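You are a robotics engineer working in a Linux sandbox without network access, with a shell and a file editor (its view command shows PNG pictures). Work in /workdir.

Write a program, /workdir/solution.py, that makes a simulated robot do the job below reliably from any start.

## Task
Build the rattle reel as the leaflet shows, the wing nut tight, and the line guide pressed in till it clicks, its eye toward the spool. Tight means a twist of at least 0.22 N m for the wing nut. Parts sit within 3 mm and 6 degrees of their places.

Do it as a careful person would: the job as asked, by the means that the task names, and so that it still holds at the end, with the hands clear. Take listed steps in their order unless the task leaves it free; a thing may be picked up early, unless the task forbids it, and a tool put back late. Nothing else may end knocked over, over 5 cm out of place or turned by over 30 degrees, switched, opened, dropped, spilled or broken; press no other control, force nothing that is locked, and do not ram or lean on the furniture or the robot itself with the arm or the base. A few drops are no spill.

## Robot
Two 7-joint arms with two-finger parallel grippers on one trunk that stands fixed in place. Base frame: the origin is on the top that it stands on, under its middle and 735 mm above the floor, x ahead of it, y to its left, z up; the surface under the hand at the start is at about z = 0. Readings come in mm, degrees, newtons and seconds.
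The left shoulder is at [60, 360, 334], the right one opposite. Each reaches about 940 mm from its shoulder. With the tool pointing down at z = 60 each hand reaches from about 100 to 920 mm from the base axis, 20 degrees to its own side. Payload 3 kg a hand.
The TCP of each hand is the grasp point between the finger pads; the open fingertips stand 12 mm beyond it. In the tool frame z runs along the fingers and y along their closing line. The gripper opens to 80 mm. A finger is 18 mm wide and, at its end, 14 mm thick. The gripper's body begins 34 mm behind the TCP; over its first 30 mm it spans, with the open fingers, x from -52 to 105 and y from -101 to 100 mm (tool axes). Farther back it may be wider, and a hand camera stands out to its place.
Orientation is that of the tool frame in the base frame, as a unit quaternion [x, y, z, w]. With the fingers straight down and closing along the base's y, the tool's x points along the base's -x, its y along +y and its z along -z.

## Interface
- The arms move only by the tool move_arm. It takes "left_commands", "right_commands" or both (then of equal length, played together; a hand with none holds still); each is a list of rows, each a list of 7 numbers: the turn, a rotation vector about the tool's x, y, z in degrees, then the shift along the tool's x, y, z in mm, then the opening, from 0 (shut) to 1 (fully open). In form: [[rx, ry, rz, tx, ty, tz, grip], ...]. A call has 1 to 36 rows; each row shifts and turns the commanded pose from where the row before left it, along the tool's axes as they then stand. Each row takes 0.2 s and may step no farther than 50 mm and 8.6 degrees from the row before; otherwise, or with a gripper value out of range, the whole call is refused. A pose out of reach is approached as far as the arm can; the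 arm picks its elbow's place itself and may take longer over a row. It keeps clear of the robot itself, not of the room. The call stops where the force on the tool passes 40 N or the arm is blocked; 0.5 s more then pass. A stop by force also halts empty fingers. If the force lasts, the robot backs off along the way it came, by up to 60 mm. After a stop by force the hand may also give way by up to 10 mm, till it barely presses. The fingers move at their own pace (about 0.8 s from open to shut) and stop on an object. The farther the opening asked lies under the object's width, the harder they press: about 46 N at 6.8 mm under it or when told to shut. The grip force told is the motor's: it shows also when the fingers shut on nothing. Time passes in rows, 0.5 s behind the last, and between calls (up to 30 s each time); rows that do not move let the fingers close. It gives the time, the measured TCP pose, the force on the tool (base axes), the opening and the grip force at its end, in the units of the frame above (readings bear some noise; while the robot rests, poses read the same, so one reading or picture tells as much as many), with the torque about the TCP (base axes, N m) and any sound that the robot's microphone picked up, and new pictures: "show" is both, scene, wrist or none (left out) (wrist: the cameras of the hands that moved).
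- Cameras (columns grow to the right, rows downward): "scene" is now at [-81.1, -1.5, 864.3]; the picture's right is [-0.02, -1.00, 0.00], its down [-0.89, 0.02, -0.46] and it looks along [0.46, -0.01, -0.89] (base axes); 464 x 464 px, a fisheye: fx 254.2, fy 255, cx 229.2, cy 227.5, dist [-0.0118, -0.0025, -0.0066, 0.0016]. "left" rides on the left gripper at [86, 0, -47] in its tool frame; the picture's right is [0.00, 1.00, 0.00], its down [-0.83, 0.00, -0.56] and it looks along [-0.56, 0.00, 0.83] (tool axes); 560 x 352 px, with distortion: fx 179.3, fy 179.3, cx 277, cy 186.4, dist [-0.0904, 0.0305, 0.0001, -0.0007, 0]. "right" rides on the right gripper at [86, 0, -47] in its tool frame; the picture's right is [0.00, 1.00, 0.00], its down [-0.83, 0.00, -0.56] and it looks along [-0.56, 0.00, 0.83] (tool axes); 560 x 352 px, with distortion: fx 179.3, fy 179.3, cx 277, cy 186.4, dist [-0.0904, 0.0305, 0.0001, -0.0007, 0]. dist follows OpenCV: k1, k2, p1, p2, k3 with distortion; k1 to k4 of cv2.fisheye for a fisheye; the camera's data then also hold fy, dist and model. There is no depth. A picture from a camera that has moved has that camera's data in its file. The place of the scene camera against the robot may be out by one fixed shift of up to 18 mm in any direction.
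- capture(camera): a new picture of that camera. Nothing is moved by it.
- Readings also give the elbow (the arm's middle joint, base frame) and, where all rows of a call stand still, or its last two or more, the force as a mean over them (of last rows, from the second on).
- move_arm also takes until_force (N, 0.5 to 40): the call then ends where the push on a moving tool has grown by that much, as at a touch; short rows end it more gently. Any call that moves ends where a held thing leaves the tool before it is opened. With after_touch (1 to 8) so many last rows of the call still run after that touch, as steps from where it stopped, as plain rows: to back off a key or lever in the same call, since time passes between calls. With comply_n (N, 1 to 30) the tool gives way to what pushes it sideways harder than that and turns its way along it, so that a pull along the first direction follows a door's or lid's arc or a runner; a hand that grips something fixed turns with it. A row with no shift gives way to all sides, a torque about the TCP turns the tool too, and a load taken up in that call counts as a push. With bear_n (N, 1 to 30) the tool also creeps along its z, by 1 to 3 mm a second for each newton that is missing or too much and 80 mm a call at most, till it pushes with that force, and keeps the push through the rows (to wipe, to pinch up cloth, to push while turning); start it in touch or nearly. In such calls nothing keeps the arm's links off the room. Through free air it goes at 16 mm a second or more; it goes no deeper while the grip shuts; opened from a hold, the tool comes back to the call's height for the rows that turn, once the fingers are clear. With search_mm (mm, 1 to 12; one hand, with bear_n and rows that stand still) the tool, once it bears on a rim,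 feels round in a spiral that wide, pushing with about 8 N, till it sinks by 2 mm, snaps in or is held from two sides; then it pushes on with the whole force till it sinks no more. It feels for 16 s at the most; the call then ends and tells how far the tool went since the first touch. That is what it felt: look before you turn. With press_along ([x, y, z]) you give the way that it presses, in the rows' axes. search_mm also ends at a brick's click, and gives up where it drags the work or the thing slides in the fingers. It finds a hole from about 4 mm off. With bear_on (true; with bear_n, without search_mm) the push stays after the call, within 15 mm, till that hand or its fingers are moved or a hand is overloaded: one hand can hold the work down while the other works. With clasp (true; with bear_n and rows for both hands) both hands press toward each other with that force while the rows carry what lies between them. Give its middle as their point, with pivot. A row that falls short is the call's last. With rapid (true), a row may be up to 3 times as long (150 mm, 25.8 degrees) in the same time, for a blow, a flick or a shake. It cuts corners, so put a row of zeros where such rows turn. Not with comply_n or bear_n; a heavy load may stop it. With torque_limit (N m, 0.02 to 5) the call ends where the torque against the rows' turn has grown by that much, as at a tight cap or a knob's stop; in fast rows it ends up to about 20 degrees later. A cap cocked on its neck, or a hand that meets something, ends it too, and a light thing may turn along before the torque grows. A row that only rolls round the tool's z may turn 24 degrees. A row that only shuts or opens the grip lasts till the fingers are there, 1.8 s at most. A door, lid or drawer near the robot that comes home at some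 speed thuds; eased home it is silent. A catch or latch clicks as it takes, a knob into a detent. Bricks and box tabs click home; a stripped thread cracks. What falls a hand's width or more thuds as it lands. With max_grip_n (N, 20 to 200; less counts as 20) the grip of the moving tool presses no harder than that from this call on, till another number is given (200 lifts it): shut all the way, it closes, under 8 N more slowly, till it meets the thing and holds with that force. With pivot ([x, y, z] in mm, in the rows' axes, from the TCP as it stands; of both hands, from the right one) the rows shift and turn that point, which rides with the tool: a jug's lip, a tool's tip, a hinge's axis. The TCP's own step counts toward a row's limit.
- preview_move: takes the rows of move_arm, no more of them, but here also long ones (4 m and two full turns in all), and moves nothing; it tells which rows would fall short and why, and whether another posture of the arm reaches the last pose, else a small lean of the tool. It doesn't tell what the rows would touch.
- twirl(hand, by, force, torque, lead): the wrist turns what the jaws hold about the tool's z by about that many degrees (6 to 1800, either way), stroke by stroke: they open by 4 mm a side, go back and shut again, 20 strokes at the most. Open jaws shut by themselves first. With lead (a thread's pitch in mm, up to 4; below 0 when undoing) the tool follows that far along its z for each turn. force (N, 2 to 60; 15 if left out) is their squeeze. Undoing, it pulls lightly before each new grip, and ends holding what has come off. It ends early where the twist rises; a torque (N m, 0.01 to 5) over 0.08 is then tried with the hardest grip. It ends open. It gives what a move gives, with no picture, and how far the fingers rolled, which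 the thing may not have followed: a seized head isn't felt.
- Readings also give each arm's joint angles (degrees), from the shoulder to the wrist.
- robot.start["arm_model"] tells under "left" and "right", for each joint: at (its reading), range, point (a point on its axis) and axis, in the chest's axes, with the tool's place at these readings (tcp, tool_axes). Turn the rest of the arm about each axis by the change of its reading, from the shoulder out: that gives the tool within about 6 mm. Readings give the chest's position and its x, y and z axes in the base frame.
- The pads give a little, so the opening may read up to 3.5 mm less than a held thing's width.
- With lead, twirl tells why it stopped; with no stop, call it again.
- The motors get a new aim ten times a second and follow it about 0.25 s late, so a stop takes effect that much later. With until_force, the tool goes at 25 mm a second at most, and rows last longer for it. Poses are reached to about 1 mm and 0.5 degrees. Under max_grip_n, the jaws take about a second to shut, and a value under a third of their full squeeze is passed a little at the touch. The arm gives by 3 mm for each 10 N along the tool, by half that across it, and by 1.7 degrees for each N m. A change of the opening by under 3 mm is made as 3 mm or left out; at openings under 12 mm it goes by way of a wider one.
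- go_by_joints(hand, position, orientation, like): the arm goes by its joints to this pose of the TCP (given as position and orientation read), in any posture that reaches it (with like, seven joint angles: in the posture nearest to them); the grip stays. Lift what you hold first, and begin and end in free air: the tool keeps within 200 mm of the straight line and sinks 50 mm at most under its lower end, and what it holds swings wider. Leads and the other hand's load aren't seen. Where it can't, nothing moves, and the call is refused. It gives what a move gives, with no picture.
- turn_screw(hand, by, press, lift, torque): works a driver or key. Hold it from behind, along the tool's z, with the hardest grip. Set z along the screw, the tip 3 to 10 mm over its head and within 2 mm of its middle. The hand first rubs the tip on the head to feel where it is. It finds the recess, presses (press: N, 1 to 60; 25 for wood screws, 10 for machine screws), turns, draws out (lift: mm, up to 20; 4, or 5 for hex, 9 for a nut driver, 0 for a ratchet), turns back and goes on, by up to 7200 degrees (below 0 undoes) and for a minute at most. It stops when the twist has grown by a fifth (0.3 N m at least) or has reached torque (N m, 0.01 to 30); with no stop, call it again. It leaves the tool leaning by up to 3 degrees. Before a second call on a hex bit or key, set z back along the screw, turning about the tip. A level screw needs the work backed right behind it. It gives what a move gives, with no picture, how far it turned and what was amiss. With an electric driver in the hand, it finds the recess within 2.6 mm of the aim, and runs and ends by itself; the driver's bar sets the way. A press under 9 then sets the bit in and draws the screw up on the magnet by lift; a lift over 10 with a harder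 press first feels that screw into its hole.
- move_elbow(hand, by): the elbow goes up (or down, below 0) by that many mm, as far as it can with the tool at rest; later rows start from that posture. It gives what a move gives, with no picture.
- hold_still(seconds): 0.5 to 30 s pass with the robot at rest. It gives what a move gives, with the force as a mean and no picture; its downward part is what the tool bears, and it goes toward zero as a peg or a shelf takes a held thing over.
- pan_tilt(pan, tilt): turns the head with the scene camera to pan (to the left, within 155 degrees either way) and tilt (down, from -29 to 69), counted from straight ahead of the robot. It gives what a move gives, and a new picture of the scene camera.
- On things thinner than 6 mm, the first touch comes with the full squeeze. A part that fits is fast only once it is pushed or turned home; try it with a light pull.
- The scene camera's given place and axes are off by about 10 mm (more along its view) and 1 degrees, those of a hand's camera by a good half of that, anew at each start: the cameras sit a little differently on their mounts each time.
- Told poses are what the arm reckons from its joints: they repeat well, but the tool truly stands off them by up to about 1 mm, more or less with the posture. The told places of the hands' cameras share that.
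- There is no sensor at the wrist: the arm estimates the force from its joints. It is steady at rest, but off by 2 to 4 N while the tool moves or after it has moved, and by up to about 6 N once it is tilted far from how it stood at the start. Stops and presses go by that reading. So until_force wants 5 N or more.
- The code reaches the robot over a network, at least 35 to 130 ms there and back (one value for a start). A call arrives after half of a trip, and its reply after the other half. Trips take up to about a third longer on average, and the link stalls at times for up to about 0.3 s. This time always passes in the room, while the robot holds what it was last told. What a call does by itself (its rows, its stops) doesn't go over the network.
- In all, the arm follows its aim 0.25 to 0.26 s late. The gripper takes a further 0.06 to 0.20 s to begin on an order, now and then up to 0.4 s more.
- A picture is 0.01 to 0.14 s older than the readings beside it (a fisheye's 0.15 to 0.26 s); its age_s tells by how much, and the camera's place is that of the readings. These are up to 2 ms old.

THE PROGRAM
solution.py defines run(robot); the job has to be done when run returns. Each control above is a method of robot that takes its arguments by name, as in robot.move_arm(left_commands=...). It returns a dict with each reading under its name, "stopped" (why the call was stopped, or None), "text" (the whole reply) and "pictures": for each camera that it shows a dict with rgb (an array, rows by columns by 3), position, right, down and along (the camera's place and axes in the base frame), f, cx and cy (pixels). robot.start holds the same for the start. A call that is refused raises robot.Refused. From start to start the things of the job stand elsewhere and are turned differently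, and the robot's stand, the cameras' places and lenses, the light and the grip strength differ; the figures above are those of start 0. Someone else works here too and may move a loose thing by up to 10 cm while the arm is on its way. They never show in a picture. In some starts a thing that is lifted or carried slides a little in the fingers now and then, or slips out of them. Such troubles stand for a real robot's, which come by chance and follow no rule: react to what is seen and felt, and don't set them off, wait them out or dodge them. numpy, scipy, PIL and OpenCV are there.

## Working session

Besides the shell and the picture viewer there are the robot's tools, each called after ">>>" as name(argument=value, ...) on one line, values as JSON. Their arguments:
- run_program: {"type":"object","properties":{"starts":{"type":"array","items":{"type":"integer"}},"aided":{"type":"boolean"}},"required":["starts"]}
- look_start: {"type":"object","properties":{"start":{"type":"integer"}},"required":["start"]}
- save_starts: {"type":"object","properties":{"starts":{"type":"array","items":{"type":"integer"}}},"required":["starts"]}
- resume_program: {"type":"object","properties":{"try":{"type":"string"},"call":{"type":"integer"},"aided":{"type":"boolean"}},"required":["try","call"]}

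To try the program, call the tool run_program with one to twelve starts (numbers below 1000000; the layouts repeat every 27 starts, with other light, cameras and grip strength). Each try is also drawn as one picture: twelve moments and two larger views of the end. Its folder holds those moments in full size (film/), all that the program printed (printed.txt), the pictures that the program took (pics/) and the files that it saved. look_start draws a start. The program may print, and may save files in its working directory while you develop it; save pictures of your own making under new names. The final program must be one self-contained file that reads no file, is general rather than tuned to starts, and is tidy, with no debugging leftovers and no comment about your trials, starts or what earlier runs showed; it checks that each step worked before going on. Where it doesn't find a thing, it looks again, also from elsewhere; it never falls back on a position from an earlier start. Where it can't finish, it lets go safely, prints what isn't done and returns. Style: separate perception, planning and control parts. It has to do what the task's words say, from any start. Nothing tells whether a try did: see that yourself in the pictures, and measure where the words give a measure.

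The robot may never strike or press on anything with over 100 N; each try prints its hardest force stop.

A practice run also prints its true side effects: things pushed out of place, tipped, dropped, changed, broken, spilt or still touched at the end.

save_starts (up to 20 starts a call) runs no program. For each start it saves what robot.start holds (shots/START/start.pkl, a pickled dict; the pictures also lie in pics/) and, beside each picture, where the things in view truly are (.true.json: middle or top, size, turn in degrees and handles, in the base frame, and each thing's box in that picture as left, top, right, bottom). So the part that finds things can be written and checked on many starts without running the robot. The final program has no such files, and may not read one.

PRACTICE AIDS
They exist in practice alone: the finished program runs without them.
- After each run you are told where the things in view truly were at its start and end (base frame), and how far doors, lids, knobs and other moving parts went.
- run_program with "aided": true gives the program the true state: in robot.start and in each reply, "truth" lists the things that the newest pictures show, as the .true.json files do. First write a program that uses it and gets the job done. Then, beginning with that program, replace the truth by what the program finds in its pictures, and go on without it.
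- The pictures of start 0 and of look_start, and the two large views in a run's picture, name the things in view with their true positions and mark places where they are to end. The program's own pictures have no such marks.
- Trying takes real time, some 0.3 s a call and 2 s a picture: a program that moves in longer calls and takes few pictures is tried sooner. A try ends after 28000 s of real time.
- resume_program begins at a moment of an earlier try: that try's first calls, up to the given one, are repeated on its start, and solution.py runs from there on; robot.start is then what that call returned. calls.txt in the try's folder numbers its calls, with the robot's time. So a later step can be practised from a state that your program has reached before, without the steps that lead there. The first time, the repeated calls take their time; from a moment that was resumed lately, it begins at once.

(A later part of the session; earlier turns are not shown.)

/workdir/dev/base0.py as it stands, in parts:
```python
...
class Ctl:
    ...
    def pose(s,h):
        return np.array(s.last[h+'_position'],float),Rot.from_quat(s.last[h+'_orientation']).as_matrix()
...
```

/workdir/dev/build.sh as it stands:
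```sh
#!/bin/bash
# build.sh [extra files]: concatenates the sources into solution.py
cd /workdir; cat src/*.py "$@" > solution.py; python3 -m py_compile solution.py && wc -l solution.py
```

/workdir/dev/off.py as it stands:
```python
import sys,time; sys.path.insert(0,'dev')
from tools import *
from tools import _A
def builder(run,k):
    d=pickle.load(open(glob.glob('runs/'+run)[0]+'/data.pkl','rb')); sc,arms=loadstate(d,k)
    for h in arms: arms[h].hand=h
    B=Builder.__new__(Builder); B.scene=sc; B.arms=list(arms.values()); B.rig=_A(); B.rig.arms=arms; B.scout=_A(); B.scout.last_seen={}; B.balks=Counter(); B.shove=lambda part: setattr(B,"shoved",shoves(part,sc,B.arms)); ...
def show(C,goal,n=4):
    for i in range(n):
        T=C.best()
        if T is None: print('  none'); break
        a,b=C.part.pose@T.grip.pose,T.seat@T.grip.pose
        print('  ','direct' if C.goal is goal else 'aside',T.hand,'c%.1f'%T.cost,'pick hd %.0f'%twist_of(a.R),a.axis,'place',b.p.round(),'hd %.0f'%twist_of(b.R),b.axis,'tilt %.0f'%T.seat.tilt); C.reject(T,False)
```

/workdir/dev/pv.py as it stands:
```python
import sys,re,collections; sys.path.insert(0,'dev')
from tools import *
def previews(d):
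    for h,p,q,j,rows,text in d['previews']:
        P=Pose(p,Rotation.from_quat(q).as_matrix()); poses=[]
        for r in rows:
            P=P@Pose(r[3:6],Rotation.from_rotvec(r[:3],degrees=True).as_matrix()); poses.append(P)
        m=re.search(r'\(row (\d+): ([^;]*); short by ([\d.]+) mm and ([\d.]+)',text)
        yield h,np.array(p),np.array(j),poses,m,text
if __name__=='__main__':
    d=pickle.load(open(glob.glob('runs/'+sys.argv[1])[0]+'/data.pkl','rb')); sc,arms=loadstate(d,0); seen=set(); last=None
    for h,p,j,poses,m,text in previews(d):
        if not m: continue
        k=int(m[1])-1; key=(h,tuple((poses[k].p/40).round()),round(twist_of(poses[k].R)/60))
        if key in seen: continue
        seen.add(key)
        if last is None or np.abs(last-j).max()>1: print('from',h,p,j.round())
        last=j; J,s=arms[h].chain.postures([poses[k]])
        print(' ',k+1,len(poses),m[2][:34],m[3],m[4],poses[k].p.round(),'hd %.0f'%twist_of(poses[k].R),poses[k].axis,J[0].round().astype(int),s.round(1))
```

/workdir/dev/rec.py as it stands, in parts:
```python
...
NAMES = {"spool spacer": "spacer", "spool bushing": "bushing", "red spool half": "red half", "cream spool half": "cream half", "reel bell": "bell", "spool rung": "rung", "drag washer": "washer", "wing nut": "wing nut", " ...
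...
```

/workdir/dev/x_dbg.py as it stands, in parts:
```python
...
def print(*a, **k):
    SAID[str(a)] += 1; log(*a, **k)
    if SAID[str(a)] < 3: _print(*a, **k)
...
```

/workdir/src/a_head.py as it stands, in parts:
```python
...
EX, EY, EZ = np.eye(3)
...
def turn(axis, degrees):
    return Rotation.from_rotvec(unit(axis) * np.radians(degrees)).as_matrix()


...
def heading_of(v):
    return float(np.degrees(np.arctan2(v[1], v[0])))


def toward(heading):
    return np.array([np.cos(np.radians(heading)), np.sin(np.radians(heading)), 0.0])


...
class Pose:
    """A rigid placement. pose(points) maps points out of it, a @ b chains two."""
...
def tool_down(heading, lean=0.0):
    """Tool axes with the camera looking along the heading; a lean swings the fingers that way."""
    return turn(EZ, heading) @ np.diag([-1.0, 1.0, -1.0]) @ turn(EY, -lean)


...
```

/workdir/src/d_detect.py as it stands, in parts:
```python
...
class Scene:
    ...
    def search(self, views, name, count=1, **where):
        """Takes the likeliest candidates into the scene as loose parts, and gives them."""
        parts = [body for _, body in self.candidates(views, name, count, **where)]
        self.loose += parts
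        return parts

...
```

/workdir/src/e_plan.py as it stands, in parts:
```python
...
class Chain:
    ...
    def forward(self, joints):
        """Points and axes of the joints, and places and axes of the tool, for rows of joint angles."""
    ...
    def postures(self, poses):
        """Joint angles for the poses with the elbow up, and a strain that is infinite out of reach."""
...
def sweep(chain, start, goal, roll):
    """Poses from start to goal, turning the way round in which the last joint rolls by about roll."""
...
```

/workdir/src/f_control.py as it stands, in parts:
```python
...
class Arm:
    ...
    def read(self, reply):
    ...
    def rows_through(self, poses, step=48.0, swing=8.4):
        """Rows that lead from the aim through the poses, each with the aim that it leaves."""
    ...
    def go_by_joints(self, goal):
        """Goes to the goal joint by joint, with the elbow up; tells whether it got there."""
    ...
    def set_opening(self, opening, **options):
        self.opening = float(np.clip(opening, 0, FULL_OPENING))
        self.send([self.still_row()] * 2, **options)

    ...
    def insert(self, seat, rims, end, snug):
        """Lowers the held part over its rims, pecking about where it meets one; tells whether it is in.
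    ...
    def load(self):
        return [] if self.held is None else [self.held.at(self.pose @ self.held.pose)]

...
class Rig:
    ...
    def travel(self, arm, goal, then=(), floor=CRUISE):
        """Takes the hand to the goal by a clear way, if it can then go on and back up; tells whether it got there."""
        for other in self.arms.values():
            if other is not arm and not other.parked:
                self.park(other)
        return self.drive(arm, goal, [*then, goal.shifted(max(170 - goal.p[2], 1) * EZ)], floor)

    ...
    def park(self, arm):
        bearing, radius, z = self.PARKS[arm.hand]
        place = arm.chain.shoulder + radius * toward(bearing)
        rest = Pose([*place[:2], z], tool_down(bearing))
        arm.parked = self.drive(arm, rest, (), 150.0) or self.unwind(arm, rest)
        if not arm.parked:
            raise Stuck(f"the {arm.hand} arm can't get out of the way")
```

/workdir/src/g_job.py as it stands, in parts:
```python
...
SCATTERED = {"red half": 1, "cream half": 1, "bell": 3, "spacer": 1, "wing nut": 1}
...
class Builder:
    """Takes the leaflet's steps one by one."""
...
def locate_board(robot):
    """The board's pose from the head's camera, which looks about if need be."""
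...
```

```bash
cd /workdir && python3 dev/pv.py 052_start230 | head -50; python3 - <<'EOF'
import pickle
d=pickle.load(open('/workdir/runs/052_start230/data.pkl','rb'))
seen=set()
for p in d['previews']:
    t=p[5]
    import re
    k=re.sub(r'[\d.]+','#',t)
    if k not in seen: seen.add(k); print(t[:600]); print()
EOF
cat dev/x_reach.py | head -50
```

```text
from left [ 297.4 -187.2  150.5] [ 63.  19.   4. 131.   9.  11. -16.]
  8 11 the arm would meet the other arm 4.0 1.0 [ 172. -262.  100.] hd -123 [-0.1  -0.15 -0.98] [ 79  31   0 114  15  29 -56] [0.8]
  10 13 the arm would meet the other arm 5.0 1.0 [ 172. -262.  100.] hd -123 [-0.1  -0.15 -0.98] [ 79  31   0 114  15  29 -56] [0.8]
  14 15 the arm would meet the robot's bod 57.0 0.0 [ 172. -262.   20.] hd -123 [-0.1  -0.15 -0.98] [ 80  41   0 111  19  22 -60] [0.8]
  13 14 the arm would meet the robot's bod 42.0 0.0 [ 172. -266.   20.] hd -3 [-0.52  0.03 -0.86] [73 48  0 94 36 55 45] [0.9]
  13 14 the arm would meet the robot's bod 58.0 0.0 [ 175. -266.   17.] hd -3 [-0.34  0.02 -0.94] [76 46  0 99 28 45 52] [2.2]
  13 14 the arm would meet the robot's bod 42.0 0.0 [ 171. -264.   20.] hd 57 [-0.28 -0.43 -0.86] [ 81  41   0 110  79  21  64] [2.8]
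  12 13 the arm would meet the robot's bod 43.0 0.0 [ 173. -262.   19.] hd 42 [-0.38 -0.34 -0.86] [ 78  42   0 109  67  29  60] [2.8]
  11 13 the arm would meet the robot's bod 31.0 6.0 [ 178. -268.   83.] hd 162 [-0.33  0.11 -0.94] [  75   41    0   96   20   56 -136] [3.8]
  9 12 the arm would meet the robot's bod 9.0 5.0 [ 172. -266.  115.] hd -18 [-0.49  0.16 -0.86] [73 41  0 90 27 70 41] [3.3]
  9 11 the arm would meet the robot's bod 23.0 2.0 [ 172. -266.   83.] hd -18 [-0.49  0.16 -0.86] [73 44  0 90 27 68 40] [3.3]
  10 14 the arm would meet the robot's bod 8.0 4.0 [ 186. -258.  106.] hd -10 [-0.15 -0.02 -0.99] [ 77  32   0 108  13  41  57] [1.5]
from left [426.2 262.8 430.9] [ 33. -34. -14. 136.  -8.  78.   7.]
  15 18 the arm would meet the robot's bod 9.0 3.0 [ 178. -269.  116.] hd 162 [-0.32  0.1  -0.94] [  75   37    0   96   20   59 -135] [3.9]
  14 17 the arm would meet the other arm 10.0 1.0 [ 203. -271.  125.] hd -18 [-0.3   0.1  -0.95] [74 37  0 95 17 60 46] [0.7]
  13 14 the arm would meet the robot's bod 32.0 0.0 [ 144. -252.   13.] hd -110 [-0.06 -0.16 -0.99] [ 83  40   0 115  16  17 -42] [3.1]
  11 14 the arm would meet the other arm 31.0 3.0 [ 145. -253.   73.] hd -110 [-0.06 -0.16 -0.99] [ 82  32   0 118  13  22 -39] [3.1]
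  12 16 the arm would meet the other arm 18.0 3.0 [ 162. -244.  113.] hd -106 [-0.05 -0.14 -0.99] [ 80  27   0 119  10  27 -34] [0.8]
  12 12 the arm would meet the other arm 8.0 0.0 [ 169. -264.  169.] hd 0 [-0.57  0.   -0.82] [72 33  0 98 36 67 52] [0.7]
  10 12 the arm would meet the other arm 52.0 3.0 [ 169. -264.  189.] hd 0 [-0.57  0.   -0.82] [72 31  0 98 36 69 53] [0.7]
  11 14 the arm would meet the other arm 47.0 8.0 [ 188. -252.  201.] hd -1 [-0.51  0.   -0.86] [ 71  28   0 100  31  67  54] [0.]
  13 16 the arm would meet the other arm 14.0 2.0 [ 228. -273.  209.] hd -1 [-0.47  0.   -0.88] [68 32  0 91 28 70 54] [0.]
  11 13 the arm would meet the other arm 24.0 5.0 [ 169. -264.  129.] hd -150 [-0.15 -0.08 -0.99] [ 79  29   0 111  15  38 -83] [1.3]
  11 13 the arm would meet the other arm 31.0 7.0 [ 169. -264.  189.] hd -150 [-0.15 -0.08 -0.99] [ 78  23   0 110  14  45 -81] [1.3]
  11 14 the arm would meet the other arm 4.0 1.0 [ 188. -252.  201.] hd -143 [-0.13 -0.07 -0.99] [ 77  21   0 111  12  46 -74] [0.]
  10 12 the arm would meet the other arm 32.0 5.0 [ 169. -264.  189.] hd -120 [-0.09 -0.15 -0.99] [ 79  21   0 114  11  38 -49] [1.5]
  12 12 the arm would meet the other arm 5.0 0.0 [ 169. -264.  169.] hd 60 [-0.29 -0.49 -0.82] [ 80  22   0 120  66  24  81] [2.]
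  10 12 the arm would meet the other arm 74.0 10.0 [ 169. -264.  189.] hd 60 [-0.29 -0.49 -0.82] [ 79  19   0 121  62  25  85] [2.1]
  10 14 the arm would meet the other arm 24.0 5.0 [ 226. -227.  227.] hd 48 [-0.19 -0.32 -0.93] [ 72  13   0 122  30  34  96] [0.6]
  10 14 the arm would meet the other arm 19.0 4.0 [ 226. -227.  227.] hd 23 [-0.32 -0.18 -0.93] [ 70  17   0 114  29  49  73] [0.1]
  11 14 the arm would meet the other arm 18.0 5.0 [ 188. -252.  201.] hd 84 [-0.   -0.51 -0.86] [ 82  16   0 128  38   7 129] [inf]
  13 16 the arm would meet the other arm 45.0 9.0 [ 228. -273.  209.] hd 81 [-0.   -0.47 -0.89] [ 77  19   0 121  27  14 132] [inf]
  13 15 the arm would meet the other arm 38.0 11.0 [ 169. -264.  189.] hd 180 [-0.17  0.   -0.98] [  78   25    0  105   12   53 -110] [2.6]
  12 15 the arm would meet the other arm 5.0 1.0 [ 187. -230.  197.] hd -176 [-0.16  0.   -0.99] [  76   20    0  112   12   51 -108] [0.]
from left [ 170.3 -265.9  130.5] [ 61.  31.  28. 122.  58. -10. 111.]
  8 15 the arm would meet the other arm 1.0 8.0 [ 172. -264.  113.] hd -33 [-0.05 -0.33 -0.94] [ 81  28   0 121  25  13  24] [11.7]
  6 11 the arm would meet the other arm 1.0 4.0 [ 173. -266.  113.] hd 35 [-0.32 -0.23 -0.92] [ 77  31   0 112  40  35  79] [7.5]
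  2 13 the arm would meet the other arm 9.0 2.0 [ 207. -271.  129.] hd 84 [ 0.   -0.51 -0.86] [ 83  29   0 119  61   4 107] [1.]
  8 12 the arm would meet the other arm 9.0 2.0 [ 237. -224.  116.] hd 6 [-0.29  0.08 -0.95] [ 70  32   0 105  18  55  64] [0.]
  15 18 the arm would meet the other arm 19.0 14.0 [ 184. -262.  116.] hd 172 [-0.31  0.08 -0.95] [  75   36    0   99   20   57 -125] [1.4]
  14 18 the arm would meet the other arm 8.0 4.0 [ 237. -276.  117.] hd -166 [-0.26  0.07 -0.96] [  72   39    0   93   15   58 -103] [0.]
  15 18 the arm would meet the other arm 4.0 2.0 [ 184. -257.  114.] hd -98 [-0.04 -0.15 -0.99] [ 78  29   0 116   9  27 -27] [0.6]
  15 18 the arm would meet the robot's bod 37.0 12.0 [ 194. -268.  101.] hd -98 [-0.04 -0.15 -0.99] [ 78  32   0 113   9  28 -28] [1.2]
  10 14 the arm would meet the other arm 58.0 7.0 [ 204. -244.  105.] hd 49 [-0.29 -0.3  -0.91] [ 75  29   0 117  47  30  83] [0.2]
from left [426.4 263.2 431.3] [ 56. -40. -32. 135. -20.  81.  19.]
  12 13 the arm would meet the robot's bod 55.0 0.0 [ 172. -262.   21.] hd -120 [-0.09 -0.15 -0.98] [ 80  41   0 111  19  21 -57] [0.9]
from left [ 173.  -266.2  130.3] [ 41.  33.  40. 122.  37.   7.  96.]
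  7 16 the arm would meet the other arm 3.0 12.0 [ 173. -266.  156.] hd -42 [-0.24 -0.3  -0.92] [ 78  24   0 117  37  29   6] [9.6]
  13 16 the arm would meet the other arm 15.0 9.0 [ 182. -260.  189.] hd -173 [-0.16 -0.   -0.99] [  77   25    0  106   11   52 -103] [1.]
  13 16 the arm would meet the other arm 4.0 3.0 [ 182. -260.  131.] hd -173 [-0.16 -0.   -0.99] [  77   30    0  107   13   46 -105] [1.3]
every row is in reach

left hand would fall short: row 8, 9, 10, 11 (row 8: the arm would meet the other arm; short by 4.0 mm and 1.0 degrees; no clear posture reaches the last pose from here; it does with the tool turned by [-15.0, -3.0, 2.0] degrees about the base axes)

left hand would fall short: row 9, 10, 11 (row 9: the arm would meet the robot's body; short by 4.0 mm and 0.0 degrees; no clear posture reaches the last pose from here; it does with the tool turned by [8.0, 12.0, -3.0] degrees about the base axes)

left hand would fall short: row 14, 15 (row 14: the arm would meet the robot's body; short by 57.0 mm and 0.0 degrees; no clear posture reaches the last pose from here; it does with the tool turned by [-15.0, -3.0, 2.0] degrees about the base axes)

left hand would fall short: row 13, 14 (row 13: the arm would meet the robot's body; short by 42.0 mm and 0.0 degrees; no clear posture reaches the last pose from here; it does with the tool turned by [-13.0, 1.0, 8.0] degrees about the base axes)

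left hand would fall short: row 6, 7, 8, 9 (row 6: the arm would meet the other arm; short by 10.0 mm and 2.0 degrees; no clear posture reaches the last pose from here; it does with the tool turned by [5.0, 14.0, -3.0] degrees about the base axes)

left hand would fall short: row 9, 10, 11 (row 9: the arm would meet the other arm; short by 11.0 mm and 1.0 degrees; no clear posture reaches the last pose from here; it does with the tool turned by [5.0, 14.0, -3.0] degrees about the base axes)

left hand would fall short: row 13, 14 (row 13: the arm would meet the robot's body; short by 42.0 mm and 0.0 degrees; no clear posture reaches the last pose from here; it does with the tool turned by [-4.0, 13.0, -5.0] degrees about the base axes)

left hand would fall short: row 12, 13 (row 12: the arm would meet the robot's body; short by 43.0 mm and 0.0 degrees; no clear posture reaches the last pose from here; it does with the tool turned by [10.0, -11.0, 0.0] degrees about the base axes)

left hand would fall short: row 11, 12, 13 (row 11: the arm would meet the robot's body; short by 31.0 mm and 6.0 degrees; another posture of the arm reaches the last pose)

left hand would fall short: row 9, 10, 11, 12 (row 9: the arm would meet the robot's body; short by 9.0 mm and 5.0 degrees; another posture of the arm reaches the last pose)

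left hand would fall short: row 10, 11, 12, 13, 14 (row 10: the arm would meet the robot's body; short by 8.0 mm and 4.0 degrees; no clear posture reaches the last pose from here; it does with the tool turned by [-15.0, 1.0, 3.0] degrees about the base axes)

left hand would fall short: row 12, 13, 14, 15 (row 12: the arm would meet the other arm; short by 12.0 mm and 2.0 degrees; no clear posture reaches the last pose from here; it does with the tool turned by [-15.0, 1.0, 3.0] degrees about the base axes)

left hand would fall short: row 13, 14, 15 (row 13: the arm would meet the robot's body; short by 20.0 mm and 1.0 degrees; no clear posture reaches the last pose from here; it does with the tool turned by [-15.0, 1.0, 3.0] degrees about the base axes)

left hand would fall short: row 15, 16, 17 (row 15: the arm would meet the robot's body; short by 9.0 mm and 1.0 degrees; no clear posture reaches the last pose from here; it does with the tool turned by [-15.0, -3.0, 2.0] degrees about the base axes)

left hand would fall short: row 16, 17 (row 16: the arm would meet the robot's body; short by 43.0 mm and 0.0 degrees; another posture of the arm reaches the last pose)

left hand would fall short: row 13, 15, 16 (row 13: the arm would meet the other arm; short by 9.0 mm and 0.0 degrees; no clear posture reaches the last pose from here; it does with the tool turned by [-9.0, 11.0, 4.0] degrees about the base axes)

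left hand would fall short: row 13, 14, 15, 16 (row 13: the arm would meet the other arm; short by 18.0 mm and 2.0 degrees; another posture of the arm reaches the last pose)

left hand would fall short: row 13, 15 (row 13: the arm would meet the other arm; short by 20.0 mm and 2.0 degrees; no clear posture reaches the last pose from here; it does with the tool turned by [5.0, 14.0, -3.0] degrees about the base axes)

left hand would fall short: row 11, 12, 13 (row 11: the arm would meet the other arm; short by 41.0 mm and 1.0 degrees; another posture of the arm reaches the last pose)

left hand would fall short: row 13, 14 (row 13: the arm would meet the robot's body; short by 32.0 mm and 0.0 degrees; no clear posture reaches the last pose from here; it does with the tool turned by [5.0, 14.0, -3.0] degrees about the base axes)

left hand would fall short: row 12, 13, 14, 15, 16 (row 12: the arm would meet the other arm; short by 18.0 mm and 3.0 degrees; no clear posture reaches the last pose from here; it does with the tool turned by [-14.0, 5.0, 0.0] degrees about the base axes)

left hand would fall short: row 12 (row 12: the arm would meet the other arm; short by 8.0 mm and 0.0 degrees; no clear posture reaches the last pose from here; it does with the tool turned by [-9.0, 11.0, 6.0] degrees about the base axes)

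left hand would fall short: row 14 (row 14: the arm would meet the other arm; short by 5.0 mm and 0.0 degrees; no clear posture reaches the last pose from here; it does with the tool turned by [-5.0, 13.0, -6.0] degrees about the base axes)

left hand would fall short: row 10, 11, 12 (row 10: the arm would meet the other arm; short by 74.0 mm and 13.0 degrees; no clear posture reaches the last pose from here; it does with the tool turned by [-11.0, 9.0, -6.0] degrees about the base axes)

left hand would fall short: row 11, 12, 13, 14 (row 11: the arm would meet the other arm; short by 18.0 mm and 5.0 degrees; no clear posture reaches the last pose from here; it does with the tool turned by [-11.0, 9.0, -6.0] degrees about the base axes)

left hand would fall short: row 8, 9, 10, 11, 12, 13, 14, 15 (row 8: the arm would meet the other arm; short by 1.0 mm and 8.0 degrees; no clear posture reaches the last pose from here; it does with the tool turned by [7.0, 13.0, -3.0] degrees about the base axes)

left hand would fall short: row 2, 3, 4, 5, 6, 7, 8, 9, 10, 12, 13 (row 2: the arm would meet the other arm; short by 9.0 mm and 2.0 degrees; no clear posture reaches the last pose from here; it does with the tool turned by [-13.0, 0.0, 8.0] degrees about the base axes)

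left hand would fall short: row 2, 3, 4, 5, 6, 7, 8, 9, 12, 13 (row 2: the arm would meet the other arm; short by 37.0 mm and 5.0 degrees; no clear posture reaches the last pose from here; it does with the tool turned by [-5.0, 13.0, -6.0] degrees about the base axes)

left hand would fall short: row 5, 7, 10, 11, 12 (row 5: the arm would meet the other arm; short by 2.0 mm and 11.0 degrees; another posture of the arm reaches the last pose)

left hand would fall short: row 2, 3, 4, 5, 6, 7, 8, 9, 10, 11, 12, 13 (row 2: the arm would meet the other arm; short by 8.0 mm and 2.0 degrees; another posture of the arm reaches the last pose)

left hand would fall short: row 9, 10, 11, 12, 13, 14, 15, 16, 17, 18 (row 9: the arm would meet the other arm; short by 1.0 mm and 22.0 degrees; another posture of the arm reaches the last pose)

left hand would fall short: row 10, 11, 12, 13, 14, 15, 16, 17, 18 (row 10: the arm would meet the other arm; short by 1.0 mm and 4.0 degrees; no clear posture reaches the last pose from here; it does with the tool turned by [4.0, 14.0, -3.0] degrees about the base axes)

left hand would fall short: row 15, 16, 17, 18 (row 15: the arm would meet the robot's body; short by 37.0 mm and 12.0 degrees; no clear posture reaches the last pose from here; it does with the tool turned by [4.0, 14.0, -3.0] degrees about the base axes)

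left hand would fall short: row 2, 3, 4, 5, 6, 7, 8, 9, 11, 12 (row 2: the arm would meet the other arm; short by 9.0 mm and 2.0 degrees; no clear posture reaches the last pose from here; it does with the tool turned by [-14.0, 0.0, 5.0] degrees about the base axes)

left hand would fall short: row 2, 3, 4, 5, 6, 7, 8, 9, 12, 13 (row 2: the arm would meet the other arm; short by 37.0 mm and 5.0 degrees; no clear posture reaches the last pose from here; it does with the tool turned by [9.0, 9.0, -8.0] degrees about the base axes)

left hand would fall short: row 14 (row 14: the arm would meet the robot's body; short by 40.0 mm and 0.0 degrees; no clear posture reaches the last pose from here; it does with the tool turned by [-5.0, 13.0, -5.0] degrees about the base axes)

left hand would fall short: row 10, 11, 12 (row 10: the arm would meet the other arm; short by 18.0 mm and 3.0 degrees; no clear posture reaches the last pose from here; it does with the tool turned by [-14.0, -4.0, 2.0] degrees about the base axes)

left hand would fall short: row 2, 3, 4, 5, 6, 7, 8, 9, 10, 11, 12 (row 2: the arm would meet the other arm; short by 38.0 mm and 5.0 degrees; another posture of the arm reaches the last pose)

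left hand would fall short: row 2, 3, 4, 5, 6, 7, 8, 9, 10, 11, 12, 13, 14 (row 2: the arm would meet the other arm; short by 22.0 mm and 5.0 degrees; another posture of the arm reaches the last pose)

left hand would fall short: row 12 (row 12: the arm would meet the robot's body; short by 40.0 mm and 0.0 degrees; another posture of the arm reaches the last pose)

left hand would fall short: row 2, 3, 4, 5, 6, 7, 8, 11, 12 (row 2: the arm would meet the other arm; short by 31.0 mm and 6.0 degrees; no clear posture reaches the last pose from here; it does with the tool turned by [-14.0, 0.0, 5.0] degrees about the base axes)

left hand would fall short: row 10, 13, 14 (row 10: the arm would meet the other arm; short by 50.0 mm and 6.0 degrees; no clear posture reaches the last pose from here; it does with the tool turned by [10.0, -11.0, 0.0] degrees about the base axes)

left hand would fall short: row 2, 3, 4, 5, 6, 7, 8, 9, 11, 12 (row 2: the arm would meet the other arm; short by 39.0 mm and 6.0 degrees; no clear posture reaches the last pose from here; it does with the tool turned by [10.0, -11.0, 0.0] degrees about the base axes)

left hand would fall short: row 5, 6, 7, 8, 9, 10, 11 (row 5: the arm would meet the other arm; short by 1.0 mm and 4.0 degrees; no clear posture reaches the last pose from here; it does with the tool turned by [-15.0, 0.0, 3.0] degrees about the base axes)

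left hand would fall short: row 17 (row 17: the arm would meet the other arm; short by 9.0 mm and 0.0 degrees; no clear posture reaches the last pose from here; it does with the tool turned by [9.0, -11.0, -6.0] degrees about the base axes)

left hand would fall short: row 8, 9, 10, 11, 12, 13, 14 (row 8: the arm would meet the other arm; short by 2.0 mm and 12.0 degrees; no clear posture reaches the last pose from here; it does with the tool turned by [7.0, 13.0, -3.0] degrees about the base axes)

left hand would fall short: row 10, 13 (row 10: the arm would meet the other arm; short by 51.0 mm and 6.0 degrees; no clear posture reaches the last pose from here; it does with the tool turned by [-5.0, 13.0, -5.0] degrees about the base axes)

left hand would fall short: row 2, 3, 4, 5, 6, 7, 8, 9, 12 (row 2: the arm would meet the other arm; short by 34.0 mm and 5.0 degrees; no clear posture reaches the last pose from here; it does with the tool turned by [-5.0, 13.0, -5.0] degrees about the base axes)

left hand would fall short: row 14, 15, 16, 17, 18 (row 14: the arm would meet the robot's body; short by 11.0 mm and 3.0 degrees; no clear posture reaches the last pose from here; it does with the tool turned by [4.0, 14.0, -3.0] degrees about the base axes)

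left hand would fall short: row 6, 7, 9, 10, 11, 12 (row 6: the arm would meet the other arm; short by 2.0 mm and 16.0 degrees; no clear posture reaches the last pose from here; it does with the tool turned by [-14.0, 4.0, 5.0] degrees about the base axes)

def experiment(B):
    rng = np.random.default_rng(1); L, R = B.arms['left'], B.arms['right']; out = []
    home = Pose([330, -150, 260], tool_down(-45))
    for park, n in (((-100.0, 420.0, 400.0), 300), ((-75.0, 600.0, 400.0), 1100)):
        Rig.PARKS['right'] = park; B.rig.park(L); B.rig.park(R); B.rig.travel(L, home); L.set_opening(30)
        print(R.joints, R.reply['right_elbow'], L.joints)
        rng = np.random.default_rng(1)
        for k in range(n):
            if k % 4: p = np.array([60, -360, 0]) + rng.uniform(115, 300) * toward(rng.uniform(-25, 85)) + rng.uniform(14, 50) * EZ
            else: p = np.array([rng.uniform(80, 330), rng.uniform(-260, 80), rng.uniform(14, 90)])
            pose = Pose(p, tool_down(rng.uniform(0, 360), rng.choice([0, 0, 10, -10, 20, -20, 31, -31, 43, -43, 54, -54])))
            top = Pose([*p[:2], 110 + 0 * p[2]], pose.R)
            J, s = L.chain.postures([pose])
            mid = Pose([330, -150, 200], pose.R)
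            way = sweep(L.chain, L.aim, mid, J[0, 6] - L.joints[6])[::-1][::3][::-1] + [Pose(mid.p + t * (top.p - mid.p), pose.R) for t in (0.3, 0.55, 0.8, 1)] + [pose]
            L.can_follow(way)
    B.robot.pan_tilt(pan=-80, tilt=40)
```

```bash
cd /workdir && cat > dev/t.py <<'EOF'
from off import *
import json
for s in range(27):
    T={}
    for f in glob.glob(f'shots/{s}/pics/*.true.json'):
        j=json.load(open(f)); j=j if isinstance(j,list) else j.get('things',j)
        for t in j:
            c=t.get('centre') or t.get('middle')
            if t['name'] in NAMES and c: T[(t['name'],tuple(np.round(c)))]=t
    out=[(NAMES[n],int(c[0]),int(c[1]),'r%d'%np.hypot(c[0]-60,c[1]+360),'b%d'%heading_of(np.array([c[0]-60,c[1]+360,0])),'t%d'%t.get('tilt',0)) for (n,c),t in T.items() if np.hypot(c[0]-60,c[1]+360)<200]
    n=sum(NAMES[k[0]] in SCATTERED for k in T)
    if out or n<7: print(s,n,out)
st=pickle.load(open('shots/4/start.pkl','rb')); print(st['arm_model']['right']['range'])
EOF
python3 -c "import sys,os;sys.path.insert(0,'dev');exec(open('dev/t.py').read())"; sed -n 97,105p src/a_head.py
```

```text
0 6 [('red half', 176, -250, 'r159', 'b43', 't10')]
1 7 [('spacer', 149, -185, 'r196', 'b63', 't0')]
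2 7 [('spacer', 180, -211, 'r191', 'b51', 't0')]
4 7 [('red half', 168, -266, 'r143', 'b41', 't8')]
6 6 [('bell', 171, -267, 'r144', 'b39', 't97')]
7 7 [('red half', 224, -312, 'r170', 'b16', 't9'), ('bell', 157, -233, 'r159', 'b52', 't0')]
8 7 [('wing nut', 215, -301, 'r165', 'b20', 't123')]
9 7 [('red half', 125, -203, 'r169', 'b67', 't10'), ('wing nut', 250, -364, 'r190', 'b-1', 't0')]
10 7 [('wing nut', 137, -202, 'r175', 'b64', 't0')]
11 7 [('red half', 105, -176, 'r189', 'b76', 't10')]
12 7 [('cream half', 215, -308, 'r163', 'b18', 't8')]
13 6 []
14 7 [('bell', 170, -267, 'r144', 'b40', 't0'), ('bell', 249, -331, 'r191', 'b8', 't0')]
15 7 [('red half', 142, -231, 'r152', 'b57', 't9'), ('bell', 202, -307, 'r151', 'b20', 't0')]
16 7 [('bell', 170, -264, 'r146', 'b41', 't0')]
17 6 []
19 7 [('bell', 180, -206, 'r195', 'b52', 't0')]
21 7 [('spacer', 221, -260, 'r189', 'b31', 't0'), ('bell', 162, -261, 'r142', 'b44', 't0'), ('bell', 252, -356, 'r192', 'b1', 't97')]
22 7 [('wing nut', 234, -267, 'r197', 'b28', 't0')]
23 7 [('red half', 222, -291, 'r176', 'b23', 't11')]
25 6 [('red half', 137, -237, 'r145', 'b57', 't8')]
26 6 [('wing nut', 212, -307, 'r160', 'b19', 't0')]
[[-164.0, 164.0], [-99.0, 99.0], [-164.0, 164.0], [6.0, 174.0], [-164.0, 164.0], [-33.0, 179.0], [-209.0, 119.0]]
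def upright(p, yaw=0.0):
    return Pose(p, turn(EZ, yaw))


def tool_down(heading, lean=0.0):
    """Tool axes with the camera looking along the heading; a lean swings the fingers that way."""
    return turn(EZ, heading) @ np.diag([-1.0, 1.0, -1.0]) @ turn(EY, -lean)
```

```bash
cd /workdir && grep -n "bell" runs/046_start156/log.txt | cut -c1-150 | head -12; grep -A1 "bell call" runs/046_start156/log.txt | grep take | cut -c1-120; cat > dev/x_near.py <<'EOF'

import pickle, re
def run(robot):
    B = Builder(robot, locate_board(robot)); L, R = B.rig.arms['left'], B.rig.arms['right']; out = []
    base = np.array([60., -360, 0])
    def probe(arm, tag, b, z, hd, lean, roll):
        Rm = tool_down(hd, lean) @ turn(EX, roll)
        far = Pose(base + 300 * toward(b) + 130 * EZ, Rm)
        J = arm.chain.postures([far])[0]
        way = sweep(arm.chain, arm.aim, far, J[0, 6] - arm.joints[6])[::-1][::3][::-1]
        radii = (260, 220, 190, 170, 150, 130, 110)
        way += [Pose(base + r * toward(b) + z * EZ, Rm) for r in radii]
        rows = [row for row, _ in arm.rows_through(way, step=600.0, swing=90.0)]
        text = robot.preview_move(**{f"{arm.hand}_commands": rows})["text"]
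        m = re.search(r'short: row ([\d, ]+) \(row (\d+): ([^;]*); short by ([\d.]+) mm and ([\d.]+)', text)
        if m:
            bad = [int(k) - 1 - (len(rows) - len(radii)) for k in m[1].split(',')]
            out.append((tag, b, z, hd, lean, roll, bad, m[3], float(m[4]), float(m[5]), 'another posture' in text))
        else: out.append((tag, b, z, hd, lean, roll, [], '', 0, 0, True))
    def scan_all(arm, tag, b=40, rolls=(0,)):
        for hd in range(0, 360, 30):
            for lean in (20, 10, 0, -20, -31, -43, -54):
                for roll in rolls: probe(arm, tag, b, 18, b + hd, lean, roll)
    L.set_opening(30); R.set_opening(30)
    B.rig.park(R); B.rig.travel(L, Pose([330, -150, 260], tool_down(-45)))
    print(R.joints, L.joints); scan_all(L, 'park0', rolls=(0, -25, 25))
    for tag, like in (('j1=40', [40, -25, -125, 120, -20, 70, 0]), ('j1=-140', [-140, 20, 60, 120, 20, 60, 0])):
        J = np.array([like], float); _, _, p, Rm = R.chain.forward(J)
        goal = Pose(p[0], Rm[0]); print(tag, goal.p, goal.axis)
        try:
            R.read(robot.go_by_joints(hand='right', position=goal.p.tolist(), orientation=Rotation.from_matrix(goal.R).as_quat().tolist(), like=like)); R.aim = R.pose
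        except robot.Refused as e: print('refused', e)
        print(R.joints, R.pose.p, R.reply['stopped']); robot.pan_tilt(pan=-80, tilt=45); scan_all(L, tag)
    B.rig.park(L); print(R.go_by_joints(Pose([420, -330, 300], tool_down(0))), R.joints); scan_all(R, 'right')
    pickle.dump(out, open('out.pkl', 'wb'))
EOF
dev/build.sh dev/x_near.py
```

```text
3: search bell 7 [(0.74, array([ 252., -357.,    8.]), 97), (0.66, array([ 162., -261.,    9.]), 0), (0.51, array([ 576., -250.,   21.]), 0)]
16:2 move_away bell call 76 t 145 short 0
18: search bell 1 []
19:2 move_away bell call 90 t 170 short 0
25:3 place_part bell call 122 t 222 short 1
26: search bell 1 []
31:4 place_part bell call 145 t 257 short 1
35:5 place_part bell call 162 t 282 short 1
36: search bell 1 []
 take ASIDE tilt 97>36 l c13.0 lean 9 hd -136>-120 fall 10 agr 0.78 moved [-0.4 -0.5 -0. ] w 14.6/15
 take ASIDE tilt 0>0 l c3.5 lean 19 hd -102>-15 fall 1 agr 0.73 moved [-0.1 -0.5  0. ] w 13.2/14
 take l c2.9 lean 20 hd -15>-75 fall 5 agr 0.67 moved [-0.  -0.1  0. ] w 13.2/14
2498 solution.py
```

>>> run_program(starts=[230], aided=true)

```text
start 230: the program ran to its end; ended at 78 s after 520 calls; force stops 0; side effects: none; picture: runs/053_start230/film.png
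truly, at the start (base frame, mm): spool spacer middle [245.0, -275.0, 18.0], turned -43.0 degrees; spool bushing middle [377.0, -111.0, 47.0], turned -45.0 degrees; red spool half middle [139.0, -115.0, 34.0], turned -131.0 degrees; cream spool half middle [183.0, 16.0, 24.0], turned 139.0 degrees; reel bell middle [295.0, -118.0, 21.0], turned -152.0 degrees; reel bell middle [170.0, -267.0, 9.0], turned 148.0 degrees; reel bell middle [249.0, -331.0, 9.0], turned -163.0 degrees; spool rung middle [451.0, -249.0, 42.0], turned -45.0 degrees; spool rung middle [487.0, -284.0, 42.0], turned -45.0 degrees; spool rung middle [522.0, -320.0, 42.0], turned -45.0 degrees; spool rung middle [490.0, -210.0, 42.0], turned -45.0 degrees; spool rung middle [525.0, -245.0, 42.0], turned -45.0 degrees; spool rung middle [561.0, -281.0, 42.0], turned -45.0 degrees; drag washer middle [419.0, -153.0, 22.0], turned -45.0 degrees; wing nut middle [414.0, -311.0, 22.0], turned -150.0 degrees; line guide middle [430.0, -411.0, 49.0], turned -45.0 degrees
truly, at the end (base frame, mm): spool spacer middle [245.0, -275.0, 18.0], turned -43.0 degrees; spool bushing middle [377.0, -111.0, 47.0], turned -45.0 degrees; red spool half middle [139.0, -115.0, 34.0], turned -131.0 degrees; cream spool half middle [183.0, 16.0, 24.0], turned 139.0 degrees; reel bell middle [295.0, -118.0, 21.0], turned -152.0 degrees; reel bell middle [249.0, -331.0, 9.0], turned -163.0 degrees; spool rung middle [451.0, -249.0, 42.0], turned -45.0 degrees; spool rung middle [487.0, -284.0, 42.0], turned -45.0 degrees; spool rung middle [522.0, -320.0, 42.0], turned -45.0 degrees; spool rung middle [490.0, -210.0, 42.0], turned -45.0 degrees; spool rung middle [525.0, -245.0, 42.0], turned -45.0 degrees; spool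 rung middle [561.0, -281.0, 42.0], turned -45.0 degrees; drag washer middle [419.0, -153.0, 22.0], turned -45.0 degrees; wing nut middle [414.0, -311.0, 22.0], turned -150.0 degrees; line guide middle [430.0, -411.0, 49.0], turned -45.0 degrees; reel bracket middle [288.0, -199.0, 70.0], turned -45.0 degrees
[-31.2 -10.7 -50.9 119.   -8.9  67.9   6.8] [ -4.1  26.2  71.8 116.4 -29.4  58.4  37.1]
j1=40 [  78.18360732 -850.42542233  176.90456984] [-0.01692987  0.38178776 -0.92409505]
[  38.   -26.5 -122.6  119.8  -21.8   70.6    1.4] [  78.5 -850.8  176.8] None
j1=-140 [ 213.04181432 -881.99791388  249.81326351] [ 0.53510846  0.22644504 -0.81386839]
[-136.1   18.2   55.8  119.8   22.2   60.8   -1.3] [ 213.  -881.8  249.2] None
True [  4.5 -31.4   0.4 154.4   0.   56.8   4.9]
```

```bash
cd /workdir && wc -l src/*.py && cat dev/x_near.py && cat dev/build.sh && ls runs | tail -8
```

```text
   278 src/a_head.py
   173 src/b_kit.py
   261 src/c_vision.py
   407 src/d_detect.py
   509 src/e_plan.py
   324 src/f_control.py
   511 src/g_job.py
  2463 total

import pickle, re
def run(robot):
    B = Builder(robot, locate_board(robot)); L, R = B.rig.arms['left'], B.rig.arms['right']; out = []
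    base = np.array([60., -360, 0])
    def probe(arm, tag, b, z, hd, lean, roll):
        Rm = tool_down(hd, lean) @ turn(EX, roll)
        far = Pose(base + 300 * toward(b) + 130 * EZ, Rm)
        J = arm.chain.postures([far])[0]
        way = sweep(arm.chain, arm.aim, far, J[0, 6] - arm.joints[6])[::-1][::3][::-1]
        radii = (260, 220, 190, 170, 150, 130, 110)
        way += [Pose(base + r * toward(b) + z * EZ, Rm) for r in radii]
        rows = [row for row, _ in arm.rows_through(way, step=600.0, swing=90.0)]
        text = robot.preview_move(**{f"{arm.hand}_commands": rows})["text"]
        m = re.search(r'short: row ([\d, ]+) \(row (\d+): ([^;]*); short by ([\d.]+) mm and ([\d.]+)', text)
        if m:
            bad = [int(k) - 1 - (len(rows) - len(radii)) for k in m[1].split(',')]
            out.append((tag, b, z, hd, lean, roll, bad, m[3], float(m[4]), float(m[5]), 'another posture' in text))
        else: out.append((tag, b, z, hd, lean, roll, [], '', 0, 0, True))
    def scan_all(arm, tag, b=40, rolls=(0,)):
        for hd in range(0, 360, 30):
            for lean in (20, 10, 0, -20, -31, -43, -54):
                for roll in rolls: probe(arm, tag, b, 18, b + hd, lean, roll)
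    L.set_opening(30); R.set_opening(30)
    B.rig.park(R); B.rig.travel(L, Pose([330, -150, 260], tool_down(-45)))
    print(R.joints, L.joints); scan_all(L, 'park0', rolls=(0, -25, 25))
    for tag, like in (('j1=40', [40, -25, -125, 120, -20, 70, 0]), ('j1=-140', [-140, 20, 60, 120, 20, 60, 0])):
        J = np.array([like], float); _, _, p, Rm = R.chain.forward(J)
        goal = Pose(p[0], Rm[0]); print(tag, goal.p, goal.axis)
        try:
            R.read(robot.go_by_joints(hand='right', position=goal.p.tolist(), orientation=Rotation.from_matrix(goal.R).as_quat().tolist(), like=like)); R.aim = R.pose
        except robot.Refused as e: print('refused', e)
        print(R.joints, R.pose.p, R.reply['stopped']); robot.pan_tilt(pan=-80, tilt=45); scan_all(L, tag)
    B.rig.park(L); print(R.go_by_joints(Pose([420, -330, 300], tool_down(0))), R.joints); scan_all(R, 'right')
    pickle.dump(out, open('out.pkl', 'wb'))
#!/bin/bash
# build.sh [extra files]: concatenates the sources into solution.py
cd /workdir; cat src/*.py "$@" > solution.py; python3 -m py_compile solution.py && wc -l solution.py
052_start223
052_start226
052_start227
052_start228
052_start229
052_start230
052_start233
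053_start230
```

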